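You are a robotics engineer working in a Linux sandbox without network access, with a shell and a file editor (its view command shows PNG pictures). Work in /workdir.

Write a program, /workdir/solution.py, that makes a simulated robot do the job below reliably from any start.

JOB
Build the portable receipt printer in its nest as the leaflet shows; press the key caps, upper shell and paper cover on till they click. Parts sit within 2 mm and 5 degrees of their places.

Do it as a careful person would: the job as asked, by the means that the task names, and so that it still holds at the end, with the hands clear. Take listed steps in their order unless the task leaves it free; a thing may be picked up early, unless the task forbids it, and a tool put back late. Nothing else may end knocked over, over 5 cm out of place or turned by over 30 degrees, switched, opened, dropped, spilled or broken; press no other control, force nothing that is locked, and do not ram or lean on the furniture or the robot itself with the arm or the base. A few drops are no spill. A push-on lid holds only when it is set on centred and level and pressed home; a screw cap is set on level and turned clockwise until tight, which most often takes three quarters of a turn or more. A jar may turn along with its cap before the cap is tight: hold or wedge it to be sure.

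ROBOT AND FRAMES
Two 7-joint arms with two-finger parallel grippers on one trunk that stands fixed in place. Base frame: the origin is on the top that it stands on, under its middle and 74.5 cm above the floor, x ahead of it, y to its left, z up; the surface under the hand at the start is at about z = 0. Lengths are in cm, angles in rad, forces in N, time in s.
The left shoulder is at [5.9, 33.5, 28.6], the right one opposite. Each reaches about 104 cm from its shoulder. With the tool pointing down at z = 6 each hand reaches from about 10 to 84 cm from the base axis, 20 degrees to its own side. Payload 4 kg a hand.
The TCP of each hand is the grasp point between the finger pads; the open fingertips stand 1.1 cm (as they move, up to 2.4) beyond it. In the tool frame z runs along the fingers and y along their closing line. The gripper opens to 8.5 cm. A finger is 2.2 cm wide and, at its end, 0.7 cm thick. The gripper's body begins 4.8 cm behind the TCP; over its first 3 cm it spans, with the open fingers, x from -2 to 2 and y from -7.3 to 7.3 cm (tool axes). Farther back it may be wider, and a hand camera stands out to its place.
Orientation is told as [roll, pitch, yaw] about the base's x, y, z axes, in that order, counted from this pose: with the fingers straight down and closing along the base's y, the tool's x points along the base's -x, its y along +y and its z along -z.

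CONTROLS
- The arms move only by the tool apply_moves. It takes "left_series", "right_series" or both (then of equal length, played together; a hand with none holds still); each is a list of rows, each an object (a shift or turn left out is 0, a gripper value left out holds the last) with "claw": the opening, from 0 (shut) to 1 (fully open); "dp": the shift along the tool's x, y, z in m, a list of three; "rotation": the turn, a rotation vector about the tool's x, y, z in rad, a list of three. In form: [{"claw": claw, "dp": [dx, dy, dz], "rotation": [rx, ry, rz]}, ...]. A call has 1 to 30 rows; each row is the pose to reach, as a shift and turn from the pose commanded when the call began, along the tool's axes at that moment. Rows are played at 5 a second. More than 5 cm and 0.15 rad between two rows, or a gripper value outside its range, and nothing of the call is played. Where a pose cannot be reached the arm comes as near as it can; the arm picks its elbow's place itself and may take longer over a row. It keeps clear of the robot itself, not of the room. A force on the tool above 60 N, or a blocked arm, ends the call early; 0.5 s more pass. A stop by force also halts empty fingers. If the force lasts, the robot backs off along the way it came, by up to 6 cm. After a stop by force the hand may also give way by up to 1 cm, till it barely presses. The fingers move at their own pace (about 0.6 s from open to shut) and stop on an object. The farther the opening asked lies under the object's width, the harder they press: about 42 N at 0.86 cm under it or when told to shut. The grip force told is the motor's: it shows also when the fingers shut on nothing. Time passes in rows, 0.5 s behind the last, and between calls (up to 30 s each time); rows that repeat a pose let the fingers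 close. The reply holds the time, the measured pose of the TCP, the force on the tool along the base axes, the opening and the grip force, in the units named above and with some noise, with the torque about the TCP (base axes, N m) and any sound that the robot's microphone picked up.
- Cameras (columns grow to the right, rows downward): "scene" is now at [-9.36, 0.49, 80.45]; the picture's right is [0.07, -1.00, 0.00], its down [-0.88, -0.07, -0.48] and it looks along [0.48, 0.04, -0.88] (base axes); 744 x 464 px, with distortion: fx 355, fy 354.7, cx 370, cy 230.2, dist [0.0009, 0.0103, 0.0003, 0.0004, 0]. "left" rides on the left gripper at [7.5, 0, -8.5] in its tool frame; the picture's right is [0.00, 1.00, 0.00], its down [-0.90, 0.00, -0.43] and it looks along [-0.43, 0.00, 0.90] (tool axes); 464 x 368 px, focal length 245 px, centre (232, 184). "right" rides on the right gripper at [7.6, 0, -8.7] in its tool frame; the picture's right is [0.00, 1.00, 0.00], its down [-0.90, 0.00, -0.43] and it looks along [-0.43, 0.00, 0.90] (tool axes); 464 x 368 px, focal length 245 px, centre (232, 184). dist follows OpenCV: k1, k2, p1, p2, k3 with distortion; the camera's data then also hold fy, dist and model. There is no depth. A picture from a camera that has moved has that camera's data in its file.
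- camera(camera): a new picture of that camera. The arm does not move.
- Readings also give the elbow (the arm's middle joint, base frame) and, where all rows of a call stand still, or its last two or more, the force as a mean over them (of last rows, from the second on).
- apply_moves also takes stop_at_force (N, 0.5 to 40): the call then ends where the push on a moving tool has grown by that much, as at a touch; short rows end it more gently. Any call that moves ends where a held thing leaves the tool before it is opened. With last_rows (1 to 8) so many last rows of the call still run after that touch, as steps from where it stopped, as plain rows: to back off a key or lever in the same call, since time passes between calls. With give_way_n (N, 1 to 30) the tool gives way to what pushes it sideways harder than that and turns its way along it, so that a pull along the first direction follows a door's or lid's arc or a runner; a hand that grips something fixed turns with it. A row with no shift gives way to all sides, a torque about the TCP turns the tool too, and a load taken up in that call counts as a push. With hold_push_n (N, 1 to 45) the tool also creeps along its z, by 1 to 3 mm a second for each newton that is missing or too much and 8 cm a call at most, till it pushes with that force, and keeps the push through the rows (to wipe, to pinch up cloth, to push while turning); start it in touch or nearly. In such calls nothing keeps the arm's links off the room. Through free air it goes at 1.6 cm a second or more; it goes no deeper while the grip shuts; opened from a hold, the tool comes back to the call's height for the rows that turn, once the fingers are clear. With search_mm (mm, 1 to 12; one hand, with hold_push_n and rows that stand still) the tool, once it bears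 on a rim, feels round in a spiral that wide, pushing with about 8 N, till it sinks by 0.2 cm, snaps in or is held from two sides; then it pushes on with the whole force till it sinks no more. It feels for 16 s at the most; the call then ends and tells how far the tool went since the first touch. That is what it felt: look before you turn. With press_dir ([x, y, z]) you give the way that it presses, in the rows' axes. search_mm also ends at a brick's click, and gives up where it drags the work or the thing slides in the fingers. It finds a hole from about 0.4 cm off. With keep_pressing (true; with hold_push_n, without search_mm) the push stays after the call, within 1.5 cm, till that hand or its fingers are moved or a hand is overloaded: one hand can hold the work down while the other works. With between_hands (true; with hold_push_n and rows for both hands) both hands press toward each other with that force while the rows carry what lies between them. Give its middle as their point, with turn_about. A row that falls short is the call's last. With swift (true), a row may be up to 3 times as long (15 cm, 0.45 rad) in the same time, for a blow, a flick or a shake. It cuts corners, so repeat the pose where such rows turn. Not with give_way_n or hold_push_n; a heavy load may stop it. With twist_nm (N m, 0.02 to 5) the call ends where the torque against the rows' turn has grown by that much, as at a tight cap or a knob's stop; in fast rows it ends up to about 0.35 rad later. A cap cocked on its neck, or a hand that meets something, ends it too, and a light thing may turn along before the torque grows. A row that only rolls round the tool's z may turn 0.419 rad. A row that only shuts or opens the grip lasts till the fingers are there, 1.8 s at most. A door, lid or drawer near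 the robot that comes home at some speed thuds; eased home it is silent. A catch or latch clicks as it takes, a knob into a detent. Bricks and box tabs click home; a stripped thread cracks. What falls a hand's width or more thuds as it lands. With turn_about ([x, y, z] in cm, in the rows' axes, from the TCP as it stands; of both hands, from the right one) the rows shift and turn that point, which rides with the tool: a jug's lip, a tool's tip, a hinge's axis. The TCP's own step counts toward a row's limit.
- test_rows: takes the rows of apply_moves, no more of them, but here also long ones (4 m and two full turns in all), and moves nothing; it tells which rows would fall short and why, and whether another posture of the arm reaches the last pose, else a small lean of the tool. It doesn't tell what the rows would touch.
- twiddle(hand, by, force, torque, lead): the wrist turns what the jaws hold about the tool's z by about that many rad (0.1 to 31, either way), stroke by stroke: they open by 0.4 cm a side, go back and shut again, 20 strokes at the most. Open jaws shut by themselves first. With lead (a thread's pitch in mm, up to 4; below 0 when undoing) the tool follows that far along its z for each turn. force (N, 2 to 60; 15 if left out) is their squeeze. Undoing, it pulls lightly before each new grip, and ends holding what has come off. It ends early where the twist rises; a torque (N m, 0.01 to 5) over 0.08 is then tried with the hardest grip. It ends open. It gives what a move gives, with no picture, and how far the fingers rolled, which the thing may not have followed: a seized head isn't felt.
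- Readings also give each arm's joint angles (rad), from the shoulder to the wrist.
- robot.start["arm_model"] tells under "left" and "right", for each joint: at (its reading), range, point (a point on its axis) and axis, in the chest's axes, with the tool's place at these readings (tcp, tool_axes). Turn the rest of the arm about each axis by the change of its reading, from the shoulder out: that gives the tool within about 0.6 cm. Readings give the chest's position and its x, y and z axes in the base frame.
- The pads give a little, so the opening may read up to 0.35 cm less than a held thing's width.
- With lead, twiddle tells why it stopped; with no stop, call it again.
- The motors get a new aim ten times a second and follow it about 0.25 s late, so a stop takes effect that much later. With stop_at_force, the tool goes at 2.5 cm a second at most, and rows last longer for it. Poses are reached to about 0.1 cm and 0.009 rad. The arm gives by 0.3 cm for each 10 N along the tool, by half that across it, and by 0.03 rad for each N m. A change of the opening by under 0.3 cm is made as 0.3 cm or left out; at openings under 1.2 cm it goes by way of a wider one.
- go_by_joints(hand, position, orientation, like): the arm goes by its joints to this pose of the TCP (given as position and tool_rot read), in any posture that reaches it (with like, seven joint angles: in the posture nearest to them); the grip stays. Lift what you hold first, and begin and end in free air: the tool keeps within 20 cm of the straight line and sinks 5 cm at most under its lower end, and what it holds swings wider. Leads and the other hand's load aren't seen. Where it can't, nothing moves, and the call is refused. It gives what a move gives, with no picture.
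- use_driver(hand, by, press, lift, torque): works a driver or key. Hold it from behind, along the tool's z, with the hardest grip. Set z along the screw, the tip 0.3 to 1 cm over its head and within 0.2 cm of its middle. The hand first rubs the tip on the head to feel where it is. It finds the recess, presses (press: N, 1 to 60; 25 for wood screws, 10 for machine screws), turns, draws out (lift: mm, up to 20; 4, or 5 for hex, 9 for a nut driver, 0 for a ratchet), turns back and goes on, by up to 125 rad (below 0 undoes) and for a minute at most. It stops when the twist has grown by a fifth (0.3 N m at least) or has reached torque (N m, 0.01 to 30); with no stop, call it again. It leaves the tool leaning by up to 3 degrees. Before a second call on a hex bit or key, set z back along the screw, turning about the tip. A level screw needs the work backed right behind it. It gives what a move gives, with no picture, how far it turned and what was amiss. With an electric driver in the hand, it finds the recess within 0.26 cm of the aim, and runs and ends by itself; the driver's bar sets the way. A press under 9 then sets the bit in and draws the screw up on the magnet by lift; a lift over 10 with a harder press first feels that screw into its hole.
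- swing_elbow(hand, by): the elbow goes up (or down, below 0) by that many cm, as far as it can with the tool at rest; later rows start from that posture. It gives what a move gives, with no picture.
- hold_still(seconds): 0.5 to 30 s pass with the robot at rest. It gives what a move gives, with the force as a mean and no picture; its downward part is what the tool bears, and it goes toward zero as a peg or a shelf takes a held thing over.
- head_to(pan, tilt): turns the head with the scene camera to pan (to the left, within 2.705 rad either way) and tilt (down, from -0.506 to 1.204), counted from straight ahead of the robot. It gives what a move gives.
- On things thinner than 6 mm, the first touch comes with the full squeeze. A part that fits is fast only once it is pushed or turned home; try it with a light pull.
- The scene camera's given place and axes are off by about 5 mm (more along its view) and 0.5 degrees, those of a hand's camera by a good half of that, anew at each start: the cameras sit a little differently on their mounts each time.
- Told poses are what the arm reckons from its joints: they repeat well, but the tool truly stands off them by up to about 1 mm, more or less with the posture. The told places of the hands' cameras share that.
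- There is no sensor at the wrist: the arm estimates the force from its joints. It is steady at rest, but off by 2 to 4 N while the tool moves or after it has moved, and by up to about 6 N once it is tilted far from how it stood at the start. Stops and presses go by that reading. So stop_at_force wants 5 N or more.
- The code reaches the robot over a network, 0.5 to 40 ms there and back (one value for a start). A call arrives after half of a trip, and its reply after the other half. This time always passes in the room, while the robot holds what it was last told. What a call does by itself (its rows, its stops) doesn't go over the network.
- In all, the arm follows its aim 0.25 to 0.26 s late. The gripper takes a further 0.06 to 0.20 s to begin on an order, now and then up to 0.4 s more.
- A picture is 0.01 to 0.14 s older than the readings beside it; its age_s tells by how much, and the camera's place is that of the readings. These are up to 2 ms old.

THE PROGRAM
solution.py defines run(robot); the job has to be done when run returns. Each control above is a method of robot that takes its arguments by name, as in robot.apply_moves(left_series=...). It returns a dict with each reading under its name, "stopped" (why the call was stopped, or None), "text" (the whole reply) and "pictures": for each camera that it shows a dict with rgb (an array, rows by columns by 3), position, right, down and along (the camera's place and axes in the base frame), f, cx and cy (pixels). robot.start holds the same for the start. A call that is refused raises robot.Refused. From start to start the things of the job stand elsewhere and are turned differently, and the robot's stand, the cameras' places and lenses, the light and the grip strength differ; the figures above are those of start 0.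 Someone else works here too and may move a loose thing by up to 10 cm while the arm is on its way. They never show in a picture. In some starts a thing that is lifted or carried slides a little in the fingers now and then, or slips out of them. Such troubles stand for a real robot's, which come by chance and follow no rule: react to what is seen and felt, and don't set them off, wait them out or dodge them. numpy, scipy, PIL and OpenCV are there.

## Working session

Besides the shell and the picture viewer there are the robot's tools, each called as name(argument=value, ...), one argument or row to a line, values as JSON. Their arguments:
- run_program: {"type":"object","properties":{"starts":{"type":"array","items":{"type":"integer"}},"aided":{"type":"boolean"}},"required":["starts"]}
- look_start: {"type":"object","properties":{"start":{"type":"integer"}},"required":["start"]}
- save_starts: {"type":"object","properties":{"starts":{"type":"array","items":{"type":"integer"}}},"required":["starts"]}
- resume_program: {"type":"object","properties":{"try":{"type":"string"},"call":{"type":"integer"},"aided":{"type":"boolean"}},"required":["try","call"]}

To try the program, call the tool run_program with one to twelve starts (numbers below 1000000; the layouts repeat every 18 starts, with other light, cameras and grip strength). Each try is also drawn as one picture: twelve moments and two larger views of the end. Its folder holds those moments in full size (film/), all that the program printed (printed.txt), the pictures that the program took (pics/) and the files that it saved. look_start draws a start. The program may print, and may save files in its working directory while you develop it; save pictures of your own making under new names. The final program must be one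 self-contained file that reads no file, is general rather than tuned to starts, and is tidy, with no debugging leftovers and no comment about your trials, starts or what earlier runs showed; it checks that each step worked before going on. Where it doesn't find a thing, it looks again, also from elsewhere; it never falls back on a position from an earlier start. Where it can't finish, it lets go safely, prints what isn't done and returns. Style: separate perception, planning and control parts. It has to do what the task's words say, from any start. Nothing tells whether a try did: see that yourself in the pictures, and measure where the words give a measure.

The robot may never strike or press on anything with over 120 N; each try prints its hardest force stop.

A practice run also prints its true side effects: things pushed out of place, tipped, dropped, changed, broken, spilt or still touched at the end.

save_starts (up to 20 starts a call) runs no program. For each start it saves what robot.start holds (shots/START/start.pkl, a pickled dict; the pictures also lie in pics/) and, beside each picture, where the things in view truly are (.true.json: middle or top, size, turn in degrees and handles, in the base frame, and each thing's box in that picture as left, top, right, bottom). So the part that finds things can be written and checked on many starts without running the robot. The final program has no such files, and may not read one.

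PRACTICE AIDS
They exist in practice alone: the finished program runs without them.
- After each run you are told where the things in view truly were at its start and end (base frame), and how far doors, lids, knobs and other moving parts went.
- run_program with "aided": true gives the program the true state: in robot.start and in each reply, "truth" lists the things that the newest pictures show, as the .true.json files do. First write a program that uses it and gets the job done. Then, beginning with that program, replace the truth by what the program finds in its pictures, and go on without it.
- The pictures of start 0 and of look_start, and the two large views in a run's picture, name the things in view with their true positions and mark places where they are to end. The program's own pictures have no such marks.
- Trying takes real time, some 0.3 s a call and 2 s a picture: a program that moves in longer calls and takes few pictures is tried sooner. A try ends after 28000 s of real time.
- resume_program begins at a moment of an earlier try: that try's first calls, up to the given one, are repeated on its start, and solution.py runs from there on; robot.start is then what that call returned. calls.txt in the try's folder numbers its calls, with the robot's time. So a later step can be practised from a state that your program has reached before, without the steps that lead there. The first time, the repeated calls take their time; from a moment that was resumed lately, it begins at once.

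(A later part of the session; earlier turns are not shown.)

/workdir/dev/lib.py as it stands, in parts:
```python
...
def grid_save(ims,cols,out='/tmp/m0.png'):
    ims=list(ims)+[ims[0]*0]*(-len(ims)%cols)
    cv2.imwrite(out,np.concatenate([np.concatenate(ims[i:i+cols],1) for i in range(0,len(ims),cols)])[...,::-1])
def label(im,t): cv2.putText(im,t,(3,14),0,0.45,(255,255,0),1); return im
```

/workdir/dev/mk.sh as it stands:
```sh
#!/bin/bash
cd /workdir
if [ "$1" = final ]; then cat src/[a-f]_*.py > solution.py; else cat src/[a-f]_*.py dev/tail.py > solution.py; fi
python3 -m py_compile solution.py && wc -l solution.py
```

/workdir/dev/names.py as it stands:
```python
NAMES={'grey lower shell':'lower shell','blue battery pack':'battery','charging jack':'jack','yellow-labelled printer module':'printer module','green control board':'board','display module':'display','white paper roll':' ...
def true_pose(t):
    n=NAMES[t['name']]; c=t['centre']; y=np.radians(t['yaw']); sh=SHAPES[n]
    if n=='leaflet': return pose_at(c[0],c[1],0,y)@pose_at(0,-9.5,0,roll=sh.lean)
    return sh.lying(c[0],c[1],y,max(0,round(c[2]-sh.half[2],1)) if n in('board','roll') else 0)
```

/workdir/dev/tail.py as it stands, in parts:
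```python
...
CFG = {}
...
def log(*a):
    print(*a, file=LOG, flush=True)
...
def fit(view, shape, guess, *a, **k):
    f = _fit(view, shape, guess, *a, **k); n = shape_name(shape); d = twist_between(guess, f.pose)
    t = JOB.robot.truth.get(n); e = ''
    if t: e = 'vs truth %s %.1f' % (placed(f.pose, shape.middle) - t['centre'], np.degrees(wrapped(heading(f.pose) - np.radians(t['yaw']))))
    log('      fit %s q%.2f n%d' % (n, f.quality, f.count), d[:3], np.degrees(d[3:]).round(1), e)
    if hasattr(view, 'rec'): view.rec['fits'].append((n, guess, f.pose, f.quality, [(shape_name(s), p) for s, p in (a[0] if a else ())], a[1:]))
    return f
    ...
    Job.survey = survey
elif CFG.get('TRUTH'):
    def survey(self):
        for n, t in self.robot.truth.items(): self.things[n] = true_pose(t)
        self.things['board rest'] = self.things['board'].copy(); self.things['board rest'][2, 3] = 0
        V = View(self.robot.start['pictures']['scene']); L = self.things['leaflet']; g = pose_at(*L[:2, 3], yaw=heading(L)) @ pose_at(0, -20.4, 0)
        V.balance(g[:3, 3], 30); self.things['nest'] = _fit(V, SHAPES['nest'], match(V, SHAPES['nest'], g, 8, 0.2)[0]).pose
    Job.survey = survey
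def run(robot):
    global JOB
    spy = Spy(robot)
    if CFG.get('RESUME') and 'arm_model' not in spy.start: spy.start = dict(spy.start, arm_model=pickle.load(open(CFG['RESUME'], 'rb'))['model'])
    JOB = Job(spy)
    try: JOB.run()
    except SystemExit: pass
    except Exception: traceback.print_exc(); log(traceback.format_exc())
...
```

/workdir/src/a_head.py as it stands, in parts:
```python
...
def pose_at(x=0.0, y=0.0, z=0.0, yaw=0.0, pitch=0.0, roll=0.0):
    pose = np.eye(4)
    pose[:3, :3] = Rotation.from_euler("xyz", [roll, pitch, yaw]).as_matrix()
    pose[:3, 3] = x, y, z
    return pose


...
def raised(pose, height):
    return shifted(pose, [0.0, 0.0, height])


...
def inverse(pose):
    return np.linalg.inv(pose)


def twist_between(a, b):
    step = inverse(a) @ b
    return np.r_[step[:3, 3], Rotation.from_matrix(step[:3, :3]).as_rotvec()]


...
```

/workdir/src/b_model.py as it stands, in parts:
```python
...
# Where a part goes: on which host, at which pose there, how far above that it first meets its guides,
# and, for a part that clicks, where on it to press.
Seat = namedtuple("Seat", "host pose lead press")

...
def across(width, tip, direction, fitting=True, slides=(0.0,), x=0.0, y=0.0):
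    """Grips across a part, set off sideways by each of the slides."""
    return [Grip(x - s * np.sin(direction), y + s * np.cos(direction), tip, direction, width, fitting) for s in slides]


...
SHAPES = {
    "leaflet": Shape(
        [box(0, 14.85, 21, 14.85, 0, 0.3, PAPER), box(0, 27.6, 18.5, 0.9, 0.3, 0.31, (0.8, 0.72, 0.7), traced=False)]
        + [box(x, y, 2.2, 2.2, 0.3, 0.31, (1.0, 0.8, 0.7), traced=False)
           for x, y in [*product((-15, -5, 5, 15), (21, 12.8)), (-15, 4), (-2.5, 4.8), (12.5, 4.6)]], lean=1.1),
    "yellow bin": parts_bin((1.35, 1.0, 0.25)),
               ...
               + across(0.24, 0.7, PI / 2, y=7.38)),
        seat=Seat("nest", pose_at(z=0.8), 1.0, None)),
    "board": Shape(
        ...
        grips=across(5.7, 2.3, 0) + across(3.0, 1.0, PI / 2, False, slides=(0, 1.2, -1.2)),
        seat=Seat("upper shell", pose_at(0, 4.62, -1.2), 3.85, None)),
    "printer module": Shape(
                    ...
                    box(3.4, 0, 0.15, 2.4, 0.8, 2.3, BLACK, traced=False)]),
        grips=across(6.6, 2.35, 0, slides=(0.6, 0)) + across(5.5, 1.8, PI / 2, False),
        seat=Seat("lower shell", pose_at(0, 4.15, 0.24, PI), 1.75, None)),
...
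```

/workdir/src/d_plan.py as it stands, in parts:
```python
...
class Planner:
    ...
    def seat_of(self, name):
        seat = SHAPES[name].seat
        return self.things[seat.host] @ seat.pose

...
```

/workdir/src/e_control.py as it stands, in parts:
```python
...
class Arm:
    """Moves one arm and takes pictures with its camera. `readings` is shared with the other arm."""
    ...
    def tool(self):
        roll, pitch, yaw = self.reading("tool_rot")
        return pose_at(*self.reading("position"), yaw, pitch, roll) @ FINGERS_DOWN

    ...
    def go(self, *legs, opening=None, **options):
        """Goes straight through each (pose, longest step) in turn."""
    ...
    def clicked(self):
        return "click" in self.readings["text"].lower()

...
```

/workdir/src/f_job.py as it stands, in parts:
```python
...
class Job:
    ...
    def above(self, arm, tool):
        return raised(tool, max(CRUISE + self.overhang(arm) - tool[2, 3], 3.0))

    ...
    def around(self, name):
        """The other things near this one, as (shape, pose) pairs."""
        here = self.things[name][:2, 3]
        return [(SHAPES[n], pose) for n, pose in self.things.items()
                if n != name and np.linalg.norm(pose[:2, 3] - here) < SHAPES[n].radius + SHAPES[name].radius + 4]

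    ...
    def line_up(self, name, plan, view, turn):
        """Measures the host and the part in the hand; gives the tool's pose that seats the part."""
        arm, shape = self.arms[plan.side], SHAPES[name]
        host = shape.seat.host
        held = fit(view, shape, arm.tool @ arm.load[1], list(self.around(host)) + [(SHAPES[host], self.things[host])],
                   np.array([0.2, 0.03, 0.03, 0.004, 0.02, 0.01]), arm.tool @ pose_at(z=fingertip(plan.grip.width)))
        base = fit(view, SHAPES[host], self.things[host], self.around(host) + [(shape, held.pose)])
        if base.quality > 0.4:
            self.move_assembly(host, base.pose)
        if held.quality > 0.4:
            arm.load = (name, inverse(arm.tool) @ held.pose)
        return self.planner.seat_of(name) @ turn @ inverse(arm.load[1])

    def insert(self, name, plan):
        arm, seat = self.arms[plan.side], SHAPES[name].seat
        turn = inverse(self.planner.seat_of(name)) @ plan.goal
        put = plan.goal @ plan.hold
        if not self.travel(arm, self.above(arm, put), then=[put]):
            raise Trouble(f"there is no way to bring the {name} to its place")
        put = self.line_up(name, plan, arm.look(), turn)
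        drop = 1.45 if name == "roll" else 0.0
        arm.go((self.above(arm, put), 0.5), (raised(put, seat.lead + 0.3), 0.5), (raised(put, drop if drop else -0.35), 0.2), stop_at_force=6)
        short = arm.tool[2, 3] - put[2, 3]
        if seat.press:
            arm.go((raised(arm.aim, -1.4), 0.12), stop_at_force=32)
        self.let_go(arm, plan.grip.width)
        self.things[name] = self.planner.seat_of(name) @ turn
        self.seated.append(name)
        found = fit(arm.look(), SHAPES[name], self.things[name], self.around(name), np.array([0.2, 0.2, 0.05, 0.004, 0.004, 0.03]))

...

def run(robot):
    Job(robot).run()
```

```bash
cd /workdir; python3 - <<'E'
s=open('src/b_model.py').read()
s=s.replace('''# and, for a part that clicks, where on it to press.
Seat = namedtuple("Seat", "host pose lead press")''','''# for a part that clicks, where on it to press, and how far it slides in by itself where the fingers can't follow.
Seat = namedtuple("Seat", "host pose lead press slide", defaults=(None, 0.0))''')
s=s.replace('pose_at(0, 4.62, -1.2), 3.85, None)','pose_at(0, 4.62, -1.2), 3.85, slide=1.55)')
s=s.replace(', None)),',')),')
open('src/b_model.py','w').write(s)
s=open('src/d_plan.py').read()
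s=s.replace("return self.things[seat.host] @ seat.pose","return raised(self.things[seat.host] @ seat.pose, seat.slide)")
open('src/d_plan.py','w').write(s)
s=open('src/f_job.py').read()
s=s.replace('''        drop = 1.45 if name == "roll" else 0.0
''','').replace("raised(put, seat.lead + 0.3), 0.5), (raised(put, drop if drop else -0.35), 0.2)","raised(put, seat.lead - seat.slide + 0.3), 0.5), (raised(put, 0 if seat.slide else -0.35), 0.2)")
s=s.replace("self.things[name] = self.planner.seat_of(name) @ turn\n","self.things[name] = raised(self.planner.seat_of(name) @ turn, -seat.slide)\n")
s=s.replace("        short = arm.tool[2, 3] - put[2, 3]\n","        short = arm.tool[2, 3] - put[2, 3]\n        print(name, 'short %.2f' % short)\n")
s=s.replace("stop_at_force=32)\n","stop_at_force=32)\n            print(name, 'pressed %.2f' % (arm.tool[2, 3] - put[2, 3]), arm.clicked())\n")
open('src/f_job.py','w').write(s)
E
dev/mk.sh
```

```text
1302 solution.py
```

run_program(
  starts=[1],
  aided=true,
)

```text
start 1: the program ran to its end; ended at 128 s after 95 calls; force stops 0; side effects: none; picture: runs/009_start1/film.png
truly, at the start (base frame, cm): grey lower shell middle [26.1, 28.8, 1.4], turned 129.0 degrees; blue battery pack middle [26.1, 48.3, 1.0], turned 12.0 degrees; charging jack middle [19.1, 7.5, 0.6], turned -90.0 degrees; yellow-labelled printer module middle [53.4, 38.2, 1.6], turned 156.0 degrees; green control board middle [43.4, 21.0, 1.9], turned -80.0 degrees; display module middle [44.0, 10.8, 0.6], turned -108.0 degrees; white paper roll middle [29.7, -24.7, 1.5], turned -10.0 degrees; green key cap middle [18.6, 17.1, 0.6], turned 8.0 degrees; red key cap middle [24.4, -12.0, 0.6], turned 125.0 degrees; orange upper shell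 middle [39.9, -2.9, 1.3], turned -83.0 degrees; smoked paper cover middle [19.5, 0.3, 0.6], turned -113.0 degrees; roll cradle middle [31.8, -16.0, 0.6], turned -90.0 degrees; leaflet middle [62.9, 10.1, 13.3], turned -91.0 degrees; black parts bin middle [65.8, -39.0, 3.8], turned -90.0 degrees; yellow parts bin middle [65.8, 63.0, 3.8], turned -90.0 degrees
truly, at the end (base frame, cm): grey lower shell middle [31.8, 11.0, 2.2], turned -90.0 degrees; blue battery pack middle [29.6, 11.0, 2.0], turned -90.0 degrees; charging jack middle [25.8, 12.5, 2.0], turned -46.0 degrees; yellow-labelled printer module middle [53.5, 38.1, 1.6], turned 156.0 degrees; green control board middle [43.4, 21.0, 1.9], turned -80.0 degrees; display module middle [44.0, 10.8, 0.6], turned -108.0 degrees; white paper roll middle [29.7, -24.7, 1.5], turned -10.0 degrees; green key cap middle [18.6, 17.1, 0.6], turned 8.0 degrees; red key cap middle [24.4, -12.0, 0.6], turned 125.0 degrees; orange upper shell middle [39.9, -2.9, 1.3], turned -83.0 degrees; smoked paper cover middle [19.5, 0.3, 0.6], turned -113.0 degrees; roll cradle middle [31.8, -16.0, 0.6], turned -90.0 degrees; board rest middle [43.4, 21.0, 0.7], turned -80.0 degrees; leaflet middle [62.9, 10.1, 13.3], turned -91.0 degrees; yellow parts bin middle [65.8, 63.0, 3.8], turned -90.0 degrees; black parts bin middle [65.8, -39.0, 3.8], turned -90.0 degrees
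lower shell short 0.05
jack short 1.47
battery short 0.09
Traceback (most recent call last):
  File "solution.py", line 1298, in run
    try: JOB.run()
         ~~~~~~~^^
  File "solution.py", line 1211, in run
    self.mount(name)
    ~~~~~~~~~~^^^^^^
  File "solution.py", line 1279, in mount
    return _mount(self, name)
  File "solution.py", line 1200, in mount
    self.take(name, plan)
    ~~~~~~~~~^^^^^^^^^^^^
  File "solution.py", line 1268, in g
    try: return f(self, *a, **k)
                ~^^^^^^^^^^^^^^^
  File "solution.py", line 1145, in take
    raise Trouble(f"the fingers did not close on the {name} as they should")
<run_path>.Trouble: the fingers did not close on the printer module as they should
```

```bash
cd /workdir; cat runs/009_start1/log.txt | cut -c1-330 | head -150
```

```text
==== lower shell at call 0
approach lower shell
calibrate right
  [2] 2.8 r n9  [31.61, 11.81, 9.51] yaw -0.35 F [-1.2, -0.6, -0.3] o 8.53 j3 -0.5 j7 1.4  
  [3] picture right #0
  [5] 6.3 r n14  [31.62, 11.81, 17.0] yaw -2.09 F [-1.3, 0.4, -1.1] o 8.53 j3 -0.0 j7 -0.0  
  [6] picture right #1
  [8] 9.7 r n14  [31.65, 11.76, 9.48] yaw 2.45 F [-0.7, 0.0, 1.0] o 8.53 j3 0.4 j7 -1.5  
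  [9] picture right #2
      fit nest q0.81 n79 [-0.16 -0.3  -0.13] [-0.   0.2  1.1] 
      fit nest q0.79 n89 [-0.16  0.28 -0.2 ] [-0.   0.3  1.3] 
      fit nest q0.78 n80 [-0.21  0.2  -0.1 ] [ 0.1 -0.2 -2.7] 
park left 
  [11] 15.5 l n21  [5.23, 61.03, 18.0] yaw 2.60 F [0.3, 0.2, -1.0] o 8.53 j3 -0.6 j7 2.0  
  [12] test right hand would fall short: row 13, 14, 15, 16, 17, 18 (row 13: joint 7 at its end (1 is at the shoulder); short by 0.3 cm and 1.239 rad; another posture of the arm reaches the last pose)
  [13] test right hand would fall short: row 14, 15, 16, 17, 18, 21, 22, 23 (row 14: the arm would meet the robot's body; short by 0.1 cm and 0.942 rad; another posture of the arm reaches the last pose)
  [14] test right hand would fall short: row 14, 15, 16, 17, 18, 19 (row 14: joint 7 at its end (1 is at the shoulder); short by 0.1 cm and 1.518 rad; another posture of the arm reaches the last pose)
  [15] test right hand would fall short: row 14, 15, 16, 17, 18, 19 (row 14: joint 7 at its end (1 is at the shoulder); short by 0.1 cm and 1.518 rad; another posture of the arm reaches the last pose)
  [16] test right hand would fall short: row 12, 13, 14, 15, 16, 17, 18, 19 (row 12: joint 7 at its end (1 is at the shoulder); short by 0.1 cm and 0.803 rad; another posture of the arm reaches the last pose)
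  [17] test right hand would fall short: row 13, 14, 15, 16, 17, 18 (row 13: joint 7 at its end (1 is at the shoulder); short by 0.2 cm and 1.047 rad; another posture of the arm reaches the last pose)
  [18] test right hand would fall short: row 15, 16, 17 (row 15: the arm would meet the robot's body; short by 0.0 cm and 0.576 rad; another posture of the arm reaches the last pose)
  [19] test right hand would fall short: row 13, 14, 15, 16, 17 (row 13: the arm would meet the robot's body; short by 0.1 cm and 0.977 rad; another posture of the arm reaches the last pose)
  [20] test right hand would fall short: row 13, 14, 15 (row 13: joint 7 at its end (1 is at the shoulder); short by 0.0 cm and 0.663 rad; another posture of the arm reaches the last pose)
  [21] test right hand would fall short: row 14, 15, 16, 17, 18, 19 (row 14: joint 7 at its end (1 is at the shoulder); short by 0.1 cm and 1.222 rad; another posture of the arm reaches the last pose)
calibrate left
park right 
  [23] 18.5 r n9  [31.79, -22.08, 17.94] yaw 1.80 F [-0.8, -0.8, 0.3] o 8.53 j3 0.7 j7 -1.6  
  [25] 22.5 l n17  [31.74, 11.1, 9.5] yaw 0.70 F [2.5, -0.8, -1.0] o 8.53 j3 -0.9 j7 1.0  
  [26] picture left #3
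  [28] 25.9 l n14  [31.78, 11.13, 17.03] yaw 2.44 F [0.7, 0.6, -2.8] o 8.53 j3 -0.6 j7 -0.2  
  [29] picture left #4
  [31] 29.3 l n14  [31.79, 11.13, 9.5] yaw -2.11 F [0.9, -0.1, -1.7] o 8.53 j3 -0.1 j7 -1.8  
  [32] picture left #5
      fit nest q0.83 n79 [0.22 0.02 0.06] [-0.3 -0.4 -0.4] 
      fit nest q0.82 n87 [-0.1   0.26  0.02] [-0.1 -0.5 -0.7] 
      fit nest q0.77 n79 [0.03 0.23 0.12] [0.1 0.2 3.4] 
  [34] 35.1 l n22  [31.15, 24.74, 9.09] yaw 1.22 F [0.6, -1.8, -0.1] o 8.53 j3 -0.9 j7 0.8  
  [35] 36.6 l n5  [30.39, 26.84, 8.97] yaw 0.68 F [1.0, -1.9, 0.2] o 8.53 j3 -1.1 j7 1.2  
  [36] picture left #6
      fit lower shell q0.22 n131 [-0.14  0.45  0.02] [-0.1 -0.   0.6] vs truth [-0.64 -4.56 -0.23] 89.6
      fit lower shell q0.16 n146 [ 0.13  0.02 -0.  ] [-0.  -0.   1.2] vs truth [-0.64 -4.48 -0.25] -89.8
  [38] 40.9 l n13  [32.07, 35.13, 8.96] yaw 2.23 F [1.7, -1.2, -0.9] o 8.53 j3 -0.7 j7 0.4  
  [39] picture left #7
      fit lower shell q0.19 n154 [0.19 0.1  0.  ] [0.  0.  2.9] vs truth [ 0.71 -1.18 -0.23] 176.4
      fit lower shell q0.24 n154 [ 0.27 -0.16  0.01] [-0.   0.   0.8] vs truth [ 0.52 -0.47 -0.23] -5.6
  [41] 45.1 l n12  [30.55, 39.68, 8.96] yaw -2.58 F [1.4, -1.7, -2.5] o 8.53 j3 -0.3 j7 -0.5  
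  [42] picture left #8
      fit lower shell q0.42 n135 [0.27 0.24 0.02] [ 0.   0.  -2.6] vs truth [ 0.45  0.17 -0.21] -0.2
      fit lower shell q0.43 n111 [-0.11 -0.54  0.02] [-0.  -0.  -2.6] vs truth [ 0.04 -0.16 -0.2 ] 179.8
  [44] 47.4 l n3  [31.53, 30.53, 8.97] yaw -2.48 F [1.8, 0.0, -1.8] o 8.53 j3 -0.2 j7 -0.9  
  [45] picture left #9
      fit lower shell q0.66 n146 [ 0.42 -0.03  0.  ] [ 0.  0. -4.] vs truth [ 0.07 -0.11 -0.2 ] -0.2
      fit lower shell q0.32 n133 [-0.45  0.2   0.01] [ 0.   0.  -4.1] vs truth [-0.11 -0.27 -0.19] 179.7
  [47] 49.6 l n2  [34.93, 33.24, 8.97] yaw -2.48 F [1.1, -0.4, -1.0] o 8.53 j3 -0.2 j7 -0.8  
  [48] picture left #10
      fit lower shell q0.71 n122 [0.19 0.23 0.01] [-0.1 -0.   0.2] vs truth [ 0.06 -0.11 -0.19] 0.1
      fit lower shell q0.36 n116 [-0.59 -0.29  0.02] [0.1 0.  0.2] vs truth [ 0.06 -0.12 -0.19] -179.9
take lower shell left cost 1.5 grip [-4.28 -2.1   1.12  0.    0.24] open 2.0 final True
  [49] 53.4 l n12 {'stop_at_force': 8} [34.88, 33.18, 3.53] yaw -2.48 F [1.4, -1.0, -2.0] o 2.05 j3 -0.1 j7 -0.9  
  [50] 54.9 l n3  [34.93, 33.21, 3.55] yaw -2.48 F [1.6, -0.5, -1.4] o 0.25 j3 -0.1 j7 -0.9  
  [51] 56.7 l n6  [34.92, 33.18, 10.17] yaw -2.48 F [1.1, -1.1, -1.1] o 0.25 j3 -0.3 j7 -0.9  
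insert lower shell left cost 1.5 grip [-4.28 -2.1   1.12  0.    0.24] open 2.0 final True
  [53] 61.6 l n22  [32.0, 19.09, 10.06] yaw 0.92 F [2.2, -0.5, -0.8] o 0.25 j3 -1.1 j7 0.9  
  [54] 63.7 l n8  [29.61, 15.11, 10.13] yaw 0.00 F [1.0, -1.2, -1.1] o 0.25 j3 -1.3 j7 1.5  
  [55] picture left #11
      fit lower shell q0.69 n86 [ 0.16 -0.05  0.01] [ 0.4  0.2 -0.1] vs truth [-0.05 -0.14 -0.12] -0.1
      fit nest q0.73 n31 [ 0.06 -0.05 -0.  ] [ 0.   0.  -0.2] 
  [56] 68.6 l n20 {'stop_at_force': 6} [29.74, 15.32, 4.35] yaw -0.01 F [-0.4, -0.5, -0.4] o 0.29 j3 -1.1 j7 1.3 stopped in row 20 (left hand): the force on the tool changed by as much as was asked; the commanded pose now lies on the row's line, as far along as the tool got 
let_go left 
  [57] 69.9 l n3  [29.68, 15.17, 4.36] yaw -0.01 F [0.6, -0.1, -1.4] o 1.3 j3 -1.1 j7 1.3  
  [58] 71.2 l n4  [29.7, 15.26, 9.0] yaw -0.00 F [0.2, -1.5, -2.5] o 1.3 j3 -1.2 j7 1.5  
  [59] 73.0 l n3  [29.72, 15.22, 8.98] yaw -0.00 F [0.3, -1.1, -2.7] o 8.53 j3 -1.2 j7 1.5  
  [60] picture left #12
      fit lower shell q0.58 n120 [-0.06  0.02  0.13] [0.4 0.  0.1] vs truth [-0.04 -0.19 -0.12] -0.2
==== jack at call 60
approach jack
  [62] 76.4 l n13  [19.11, 7.85, 8.99] yaw 1.57 F [0.9, -0.8, -2.4] o 8.53 j3 -0.8 j7 -0.2  
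  [63] picture left #13
      fit jack q0.44 n14 [ 0.11 -0.04  0.  ] [0.  0.  0.4] vs truth [-0.03 -1.07 -0.03] 4.4
      fit jack q0.50 n14 [0.01 0.03 0.  ] [-0.  -0.  -0.1] vs truth [-0.03 -0.6  -0.03] -176.1
take jack left cost 2.7 grip [-0.45  0.    0.55  1.57  1.3 ] open 3.1 final True
  [64] 81.4 l n17 {'stop_at_force': 8} [18.99, 6.35, 2.9] yaw 1.64 F [1.8, -1.4, -1.9] o 3.02 j3 -0.5 j7 -0.5  
  [65] 82.9 l n3  [19.04, 6.37, 2.91] yaw 1.64 F [0.9, -1.0, -1.9] o 1.33 j3 -0.5 j7 -0.5  
  [66] 84.7 l n6  [19.07, 6.31, 9.57] yaw 1.64 F [0.9, -0.5, -2.7] o 1.33 j3 -0.8 j7 -0.2  
insert jack left cost 2.7 grip [-0.45  0.    0.55  1.57  1.3 ] open 3.1 final True
  [68] 87.8 l n13  [26.08, 10.7, 9.51] yaw 3.13 F [0.5, -0.1, -1.9] o 1.33 j3 -0.3 j7 -1.1  
  [69] picture left #14
      fit jack q0.30 n8 [0.29 0.   0.  ] [-0.   0.1  0. ] vs truth [ 0.24  0.   -0.06] -179.6
      fit lower shell q0.77 n115 [-0.05  0.14  0.02] [-0.  -0.  -0.1] vs truth [ 0.09 -0.21 -0.23] -0.4
  [70] 90.9 l n17 {'stop_at_force': 6} [26.27, 10.7, 5.48] yaw 3.14 F [1.7, -1.1, -0.7] o 1.33 j3 -0.3 j7 -1.2 stopped in row 11 (left hand): the force on the tool changed by as much as was asked; the commanded pose now lies on the row's line, as far along as the tool got 
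let_go left 
  [71] 92.2 l n3  [26.26, 10.7, 5.47] yaw 3.14 F [1.6, -1.1, -1.2] o 1.8 j3 -0.3 j7 -1.2  
  [72] 93.3 l n3  [26.24, 10.68, 8.97] yaw 3.14 F [-0.1, 0.3, -1.8] o 1.8 j3 -0.3 j7 -1.1  
  [73] 95.0 l n3  [26.25, 10.71, 8.96] yaw 3.13 F [1.3, -2.2, -0.8] o 8.53 j3 -0.3 j7 -1.1  
  [74] picture left #15
      fit jack q0.19 n14 [0.18 0.19 0.01] [-0.  0.  0.] vs truth [-0.14 -1.86 -0.36] -134.4
==== battery at call 74
approach battery
  [76] 97.8 l n10  [26.23, 48.31, 8.99] yaw -2.94 F [1.8, -0.2, -1.6] o 8.53 j3 -0.3 j7 0.2  
  [77] picture left #16
      fit battery q0.55 n27 [-0.    0.01 -0.  ] [ 0.  -0.   3.1] vs truth [ 0.12 -0.12 -0.05] -0.9
take battery left cost 3.0 grip [0.   0.   1.15 1.57 3.7 ] open 5.5 final True
  [78] 101.6 l n13 {'stop_at_force': 8} [26.3, 48.21, 3.46] yaw -2.95 F [1.9, -0.8, -0.3] o 5.51 j3 -0.1 j7 0.1  
  [79] 103.1 l n3  [26.31, 48.22, 3.47] yaw -2.95 F [2.2, -0.1, -1.5] o 3.67 j3 -0.1 j7 0.1  
  [80] 104.8 l n6  [26.41, 48.21, 10.1] yaw -2.95 F [0.8, -1.7, -3.5] o 3.67 j3 -0.3 j7 0.2  
insert battery left cost 3.0 grip [0.   0.   1.15 1.57 3.7 ] open 5.5 final True
  [82] 108.3 l n15  [29.67, 10.79, 9.97] yaw 1.56 F [1.9, 0.9, -1.5] o 3.67 j3 -0.8 j7 0.2  
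  [83] picture left #17
      fit battery q0.89 n17 [-0.02 -0.01 -0.01] [ 0.   1.7 -0. ] vs truth [-0.02 -0.22  0.01] -179.7
      fit lower shell q0.78 n89 [ 0.03 -0.07  0.02] [0.  0.  0.2] vs truth [ 0.02 -0.24 -0.21] -0.2
  [84] 112.7 l n18 {'stop_at_force': 6} [29.59, 10.67, 4.59] yaw 1.57 F [1.1, -0.8, 0.9] o 3.67 j3 -0.6 j7 0.0 stopped in row 18 (left hand): the force on the tool changed by as much as was asked; the commanded pose now lies on the row's line, as far along as the tool got 
let_go left 
  [85] 114.2 l n3  [29.59, 10.67, 4.59] yaw 1.57 F [1.2, -1.0, 0.0] o 4.25 j3 -0.6 j7 0.0  
  [86] 115.4 l n3  [29.56, 10.64, 9.0] yaw 1.57 F [2.2, -2.1, -2.3] o 4.25 j3 -0.7 j7 0.2  
  [87] 117.0 l n3  [29.56, 10.65, 8.98] yaw 1.56 F [2.1, -1.5, -2.7] o 8.53 j3 -0.7 j7 0.2  
  [88] picture left #18
      fit battery q0.86 n27 [-0.01  0.01 -0.01] [-0.   0.1  0.3] vs truth [ 0.01 -0.24  0.02] -179.9
==== printer module at call 88
approach printer module
  [90] 120.0 l n12  [53.18, 37.64, 9.1] yaw 1.15 F [2.0, -0.3, -1.0] o 8.53 j3 -0.9 j7 1.5  
  [91] picture left #19
      fit printer module q0.12 n41 [-0.18 -0.51 -0.  ] [ 0.  -0.   2.4] vs truth [ 0.15  0.38 -0.02] -169.6
      fit printer module q0.43 n40 [0.03 0.19 0.  ] [-0.  -0.  -7.9] vs truth [-0.07 -0.26 -0.01] 0.1
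take printer module left cost 0.7 grip [0.   0.6  2.35 0.   6.6 ] open 8.4 final True
  [92] 123.9 l n11 {'stop_at_force': 8} [53.2, 37.41, 4.19] yaw 1.15 F [0.7, -1.3, -0.8] o 8.53 j3 -0.8 j7 1.4  
  [93] 125.4 l n3  [53.2, 37.41, 4.23] yaw 1.15 F [1.2, 0.0, -2.8] o 7.13 j3 -0.8 j7 1.4  
  [94] 126.7 l n3  [53.2, 37.41, 4.23] yaw 1.15 F [1.4, -0.3, -3.8] o 8.39 j3 -0.8 j7 1.4  
  [95] 127.8 l n3  [53.16, 37.38, 9.18] yaw 1.15 F [0.7, -0.6, -1.6] o 8.39 j3 -0.9 j7 1.5  
   TROUBLE in take the fingers did not close on the printer module as they should
Traceback (most recent call last):
  File "solution.py", line 1298, in run
    try: JOB.run()
         ~~~~~~~^^
  File "solution.py", line 1211, in run
    self.mount(name)
    ~~~~~~~~~~^^^^^^
  File "solution.py", line 1279, in mount
    return _mount(self, name)
  File "solution.py", line 1200, in mount
    self.take(name, plan)
    ~~~~~~~~~^^^^^^^^^^^^
  File "solution.py", line 1268, in g
    try: return f(self, *a, **k)
                ~^^^^^^^^^^^^^^^
  File "solution.py", line 1145, in take
    raise Trouble(f"the fingers did not close on the {name} as they should")
<run_path>.Trouble: the fingers did not close on the printer module as they should

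END seated ['lower shell', 'jack', 'battery'] clock 127.8 pics 20
```

```bash
cd /workdir; cat > /tmp/t3.py <<'E'
exec(open('/workdir/dev/lib.py').read())
v=pickle.load(open(sys.argv[1]+'/views.pkl','rb'))
grid_save([label(v[int(i)]['pic']['rgb'].copy(),str(i)) for i in sys.argv[2:]],3)
E
cp /tmp/t3.py dev/pics.py; python3 dev/pics.py runs/009_start1 3 6 10 11 13 14 16 17 19; ls runs/009_start1; head -c 1500 runs/009_start1/calls.txt
```

```text
calls.txt
film
film.png
log.txt
pics
printed.txt
solution.py
state_0.pkl
state_60.pkl
state_74.pkl
state_88.pkl
views.pkl
1 0.5 s test_rows
2 2.8 s apply_moves
3 2.8 s camera
4 2.9 s test_rows
5 6.3 s apply_moves
6 6.4 s camera
7 6.4 s test_rows
8 9.7 s apply_moves
9 9.8 s camera
10 10.8 s test_rows
11 15.5 s apply_moves
12 15.6 s test_rows
13 15.6 s test_rows
14 15.7 s test_rows
15 15.7 s test_rows
16 15.7 s test_rows
17 15.8 s test_rows
18 15.8 s test_rows
19 15.9 s test_rows
20 16.0 s test_rows
21 16.0 s test_rows
22 16.1 s test_rows
23 18.5 s apply_moves
24 18.6 s test_rows
25 22.5 s apply_moves
26 22.5 s camera
27 22.6 s test_rows
28 25.9 s apply_moves
29 25.9 s camera
30 26.0 s test_rows
31 29.3 s apply_moves
32 29.3 s camera
33 30.2 s test_rows
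34 35.1 s apply_moves
35 36.6 s apply_moves
36 36.6 s camera
37 37.8 s test_rows
38 40.9 s apply_moves
39 40.9 s camera
40 42.1 s test_rows
41 45.1 s apply_moves
42 45.1 s camera
43 46.3 s test_rows
44 47.4 s apply_moves
45 47.4 s camera
46 48.7 s test_rows
47 49.6 s apply_moves
48 49.6 s camera
49 53.4 s apply_moves
50 54.9 s apply_moves
51 56.7 s apply_moves
52 56.7 s test_rows
53 61.6 s apply_moves
54 63.7 s apply_moves
55 63.7 s camera
56 68.6 s apply_moves
57 69.9 s apply_moves
58 71.2 s apply_moves
59 73.0 s apply_moves
60 73.0 s camera
61 73.3 s test_rows
62 76.4 s apply_moves
63 76.4 s camera
64 81.4 s apply_moves
65 82.9 s apply_moves
66 84.7 s apply_moves
67 84.7 s test_rows
68 87.8 s apply_moves
69 87.8 s camera
70 90.9 s apply_moves
71 92.2 s apply_moves
72 93.3 s apply_moves
73 95.0 s apply_moves
74 95.1 s camera
75 95.2 s test_rows
76
```

View /tmp/m0.png

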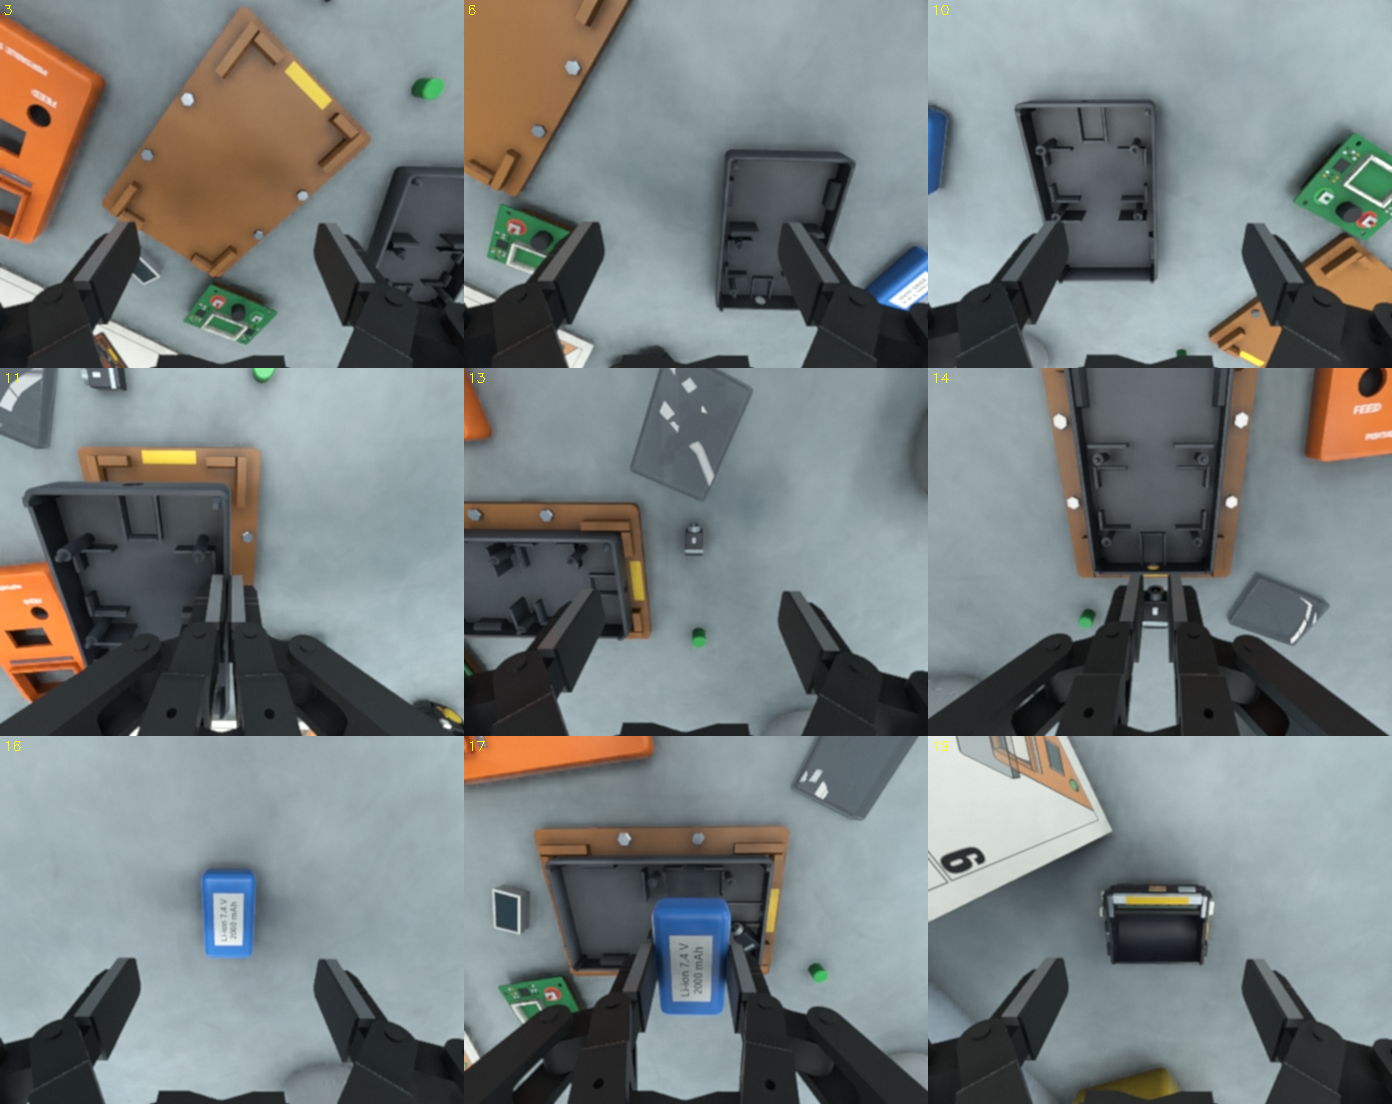

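```bash
cd /workdir; python3 - <<'E'
s=open('src/b_model.py').read()
s=s.replace("grips=across(6.6, 2.35, 0, slides=(0.6, 0))","grips=across(7.1, 2.35, 0, slides=(0.6, 0))")
open('src/b_model.py','w').write(s)
s=open('src/f_job.py').read()
s=s.replace("np.array([0.2, 0.03, 0.03, 0.004, 0.02, 0.01])","np.array([0.2, 0.08, 0.03, 0.004, 0.02, 0.01])")
s=s.replace('''        arm.go((self.above(arm, put), 0.5), (raised(put, seat.lead - seat.slide + 0.3), 0.5), (raised(put, 0 if seat.slide else -0.35), 0.2), stop_at_force=6)
''','''        arm.go((self.above(arm, put), 0.5), (raised(put, seat.lead - seat.slide + 0.3), 0.5), stop_at_force=8)
        miss = arm.aim @ inverse(arm.tool)
        arm.go((miss @ raised(put, seat.lead - seat.slide + 0.2), 0.2), (miss @ raised(put, 0 if seat.slide else -0.35), 0.2), stop_at_force=6)
        print(name, 'off', twist_between(put, arm.tool))
''')
open('src/f_job.py','w').write(s)
s=open('dev/tail.py').read()
s=s.replace('''def run(robot):
    global JOB''','''if CFG.get('TRUTH'):
    def find_loose(self, view, name):
        if name in self.robot.truth: self.things[name] = true_pose(self.robot.truth[name])
        self.things[name] = fit(view, SHAPES[name], self.things[name], self.around(name)).pose
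        return True
    Job.find_loose = find_loose
_play = Arm.play
def play(arm, poses, *a, **k):
    r = _play(arm, poses, *a, **k)
    if r: log('        err', arm.tool[:3, 3] - arm.aim[:3, 3], np.degrees(twist_between(arm.aim, arm.tool)[3:]))
    return r
Arm.play = play
def run(robot):
    global JOB''')
open('dev/tail.py','w').write(s)
E
cat > dev/cfg.py <<'E'
TRUTH=True
RESUME='/workdir/runs/009_start1/state_60.pkl'
CALL=60
E
dev/mk.sh
```

```text
1317 solution.py
```

resume_program(
  try="009_start1",
  call=60,
  aided=true,
)

```text
start 1: the program ran to its end; ended at 96 s after 45 calls; force stops 0; side effects: none; picture: runs/010_start1/film.png
truly, at the start (base frame, cm): grey lower shell middle [26.1, 28.8, 1.4], turned 129.0 degrees; blue battery pack middle [26.1, 48.3, 1.0], turned 12.0 degrees; charging jack middle [19.1, 7.5, 0.6], turned -90.0 degrees; yellow-labelled printer module middle [53.4, 38.2, 1.6], turned 156.0 degrees; green control board middle [43.4, 21.0, 1.9], turned -80.0 degrees; display module middle [44.0, 10.8, 0.6], turned -108.0 degrees; white paper roll middle [29.7, -24.7, 1.5], turned -10.0 degrees; green key cap middle [18.6, 17.1, 0.6], turned 8.0 degrees; red key cap middle [24.4, -12.0, 0.6], turned 125.0 degrees; orange upper shell middle [39.9, -2.9, 1.3], turned -83.0 degrees; smoked paper cover middle [19.5, 0.3, 0.6], turned -113.0 degrees; roll cradle middle [31.8, -16.0, 0.6], turned -90.0 degrees; leaflet middle [62.9, 10.1, 13.3], turned -91.0 degrees; black parts bin middle [65.8, -39.0, 3.8], turned -90.0 degrees; yellow parts bin middle [65.8, 63.0, 3.8], turned -90.0 degrees
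truly, at the end (base frame, cm): grey lower shell middle [31.8, 11.0, 2.2], turned -90.0 degrees; blue battery pack middle [26.1, 48.3, 1.0], turned 12.0 degrees; charging jack middle [25.8, 11.0, 1.6], turned -179.0 degrees; yellow-labelled printer module middle [53.4, 38.2, 1.6], turned 156.0 degrees; green control board middle [43.4, 21.0, 1.9], turned -80.0 degrees; display module middle [44.0, 10.8, 0.6], turned -108.0 degrees; white paper roll middle [29.7, -24.7, 1.5], turned -10.0 degrees; green key cap middle [18.6, 17.1, 0.6], turned 8.0 degrees; red key cap middle [24.4, -12.0, 0.6], turned 125.0 degrees; orange upper shell middle [39.9, -2.9, 1.3], turned -83.0 degrees; smoked paper cover middle [19.5, 0.3, 0.6], turned -113.0 degrees; roll cradle middle [31.8, -16.0, 0.6], turned -90.0 degrees; board rest middle [43.4, 21.0, 0.7], turned -80.0 degrees; leaflet middle [62.9, 10.1, 13.3], turned -91.0 degrees; black parts bin middle [65.8, -39.0, 3.8], turned -90.0 degrees
jack off [ 0.01 -0.01 -0.47 -0.   -0.01  0.01]
jack short 0.47
Traceback (most recent call last):
  File "solution.py", line 1313, in run
    try: JOB.run()
         ~~~~~~~^^
  File "solution.py", line 1214, in run
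    self.mount(name)
    ~~~~~~~~~~^^^^^^
  File "solution.py", line 1282, in mount
    return _mount(self, name)
  File "solution.py", line 1202, in mount
    plan = self.approach(name)
  File "solution.py", line 1271, in g
    try: return f(self, *a, **k)
                ~^^^^^^^^^^^^^^^
  File "solution.py", line 1130, in approach
    raise Trouble(f"no hand can get at the {name}")
<run_path>.Trouble: no hand can get at the battery
```

```bash
cd /workdir; cat runs/010_start1/log.txt | cut -c1-260 | head -40; python3 dev/pics.py runs/010_start1 0 1 2
```

```text
==== jack at call 60
approach jack
  [2] 76.2 l n13  [19.09, 7.99, 9.07] yaw 1.57 F [1.8, 0.0, -1.9] o 8.53 j3 -0.8 j7 -0.2  
        err [-0.01  0.04  0.08] [-0.23 -0.11 -0.01]
  [3] picture left #0
      fit jack q0.62 n14 [ 0.19 -0.05  0.  ] [0.  0.  0.4] vs truth [-0.05 -0.19 -0.03] 0.4
take jack left cost 2.8 grip [-0.45  0.    0.55  1.57  1.3 ] open 3.1 final True
  [4] 79.5 l n14 {'stop_at_force': 8} [18.98, 7.75, 2.98] yaw 1.58 F [1.2, -1.1, -1.8] o 3.1 j3 -0.5 j7 -0.4  
        err [-0.07 -0.01  0.03] [-0.29  0.   -0.02]
  [5] 80.9 l n3  [19.02, 7.77, 2.99] yaw 1.58 F [2.2, -1.5, -0.7] o 1.33 j3 -0.5 j7 -0.4  
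        err [-0.03  0.01  0.04] [-0.29  0.   -0.02]
  [6] 82.6 l n6  [19.03, 7.75, 9.57] yaw 1.58 F [1.0, -0.3, -1.3] o 1.33 j3 -0.8 j7 -0.2  
        err [-0.02 -0.01  0.02] [-0.29  0.   -0.02]
insert jack left cost 2.8 grip [-0.45  0.    0.55  1.57  1.3 ] open 3.1 final True
  [8] 85.7 l n13  [26.13, 10.81, 9.61] yaw -0.00 F [-0.2, -1.1, -1.0] o 1.33 j3 -1.2 j7 1.3  
        err [-0.02  0.03  0.06] [ 0.01  0.16 -0.14]
  [9] picture left #1
      fit jack q0.38 n6 [-0.1   0.12  0.  ] [-0.  -0.1  0.1] vs truth [-0.03 -0.1   0.04] -0.1
      fit lower shell q0.61 n57 [-0.08  0.09  0.02] [-0.1 -0.   0.1] vs truth [ 0.04 -0.18 -0.24] -0.3
  [10] 88.7 l n11 {'stop_at_force': 8} [26.19, 10.85, 4.87] yaw -0.00 F [0.6, -1.9, -1.2] o 1.33 j3 -1.1 j7 1.1  
        err [-0.05  0.    0.01] [ 0.    0.22 -0.08]
  [11] 90.2 l n7 {'stop_at_force': 6} [26.23, 10.84, 4.48] yaw -0.01 F [1.1, 0.0, -0.7] o 1.33 j3 -1.1 j7 1.1 stopped in row 5 (left hand): the force on the tool changed by as much as was asked; the commanded pose now lies on the row's line, as far along as th
let_go left 
  [12] 91.5 l n3  [26.23, 10.84, 4.47] yaw -0.01 F [1.1, 0.1, -1.4] o 1.8 j3 -1.1 j7 1.1  
        err [ 0.    0.   -0.01] [-0. -0.  0.]
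  [13] 92.8 l n4  [26.3, 10.85, 9.01] yaw -0.01 F [1.5, -0.6, -1.3] o 1.8 j3 -1.2 j7 1.3  
        err [0.07 0.01 0.02] [-0.   -0.06 -0.  ]
  [14] 94.5 l n3  [26.29, 10.84, 9.0] yaw -0.01 F [1.4, -0.6, -1.4] o 8.53 j3 -1.2 j7 1.3  
        err [0.06 0.   0.01] [ 0. -0.  0.]
  [15] picture left #2
      fit jack q0.38 n14 [0.01 0.04 0.  ] [-0.   0.  -0.3] vs truth [-0.02 -0.19  0.03] -1.6
==== battery at call 75
approach battery
  [16] test left hand would fall short: row 24, 25, 26 (row 24: joint 6, 7 at its end (1 is at the shoulder); short by 0.5 cm and 1.902 rad; another posture of the arm reaches the last pose)
  [17] test left hand would fall short: row 24, 25, 26, 27 (row 24: joint 6, 7 at its end (1 is at the shoulder); short by 0.7 cm and 2.007 rad; another posture of the arm reaches the last pose)
  [18] test left hand would fall short: row 24, 25, 26 (row 24: joint 6, 7 at its end (1 is at the shoulder); short by 0.2 cm and 1.955 rad; another posture of the arm reaches the last pose)
  [19] test left hand would fall short: row 13, 14, 15, 16, 17 (row 13: joint 6, 7 at its end (1 is at the shoulder); short by 1.8 cm and 1.396 rad; another posture of the arm reaches the last pose)
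  [20] test left hand would fall short: row 12, 13, 14, 15, 21, 22, 23, 24, 25, 26, 27, 28 (row 12: joint 6, 7 at its end (1 is at the shoulder); short by 0.1 cm and 0.681 rad; another posture of the arm reaches the last pose)
  [21] test left hand would fall short: row 24, 25, 26 (row 24: joint 6, 7 at its end (1 is at the shoulder); short by 0.5 cm and 1.902 rad; another posture of the arm reaches the last pose)
  [22] test left hand would fall short: row 24, 25, 26, 27 (row 24: joint 6, 7 at its end (1 is at the shoulder); short by 0.7 cm and 2.007 rad; another posture of the arm reaches the last pose)
```

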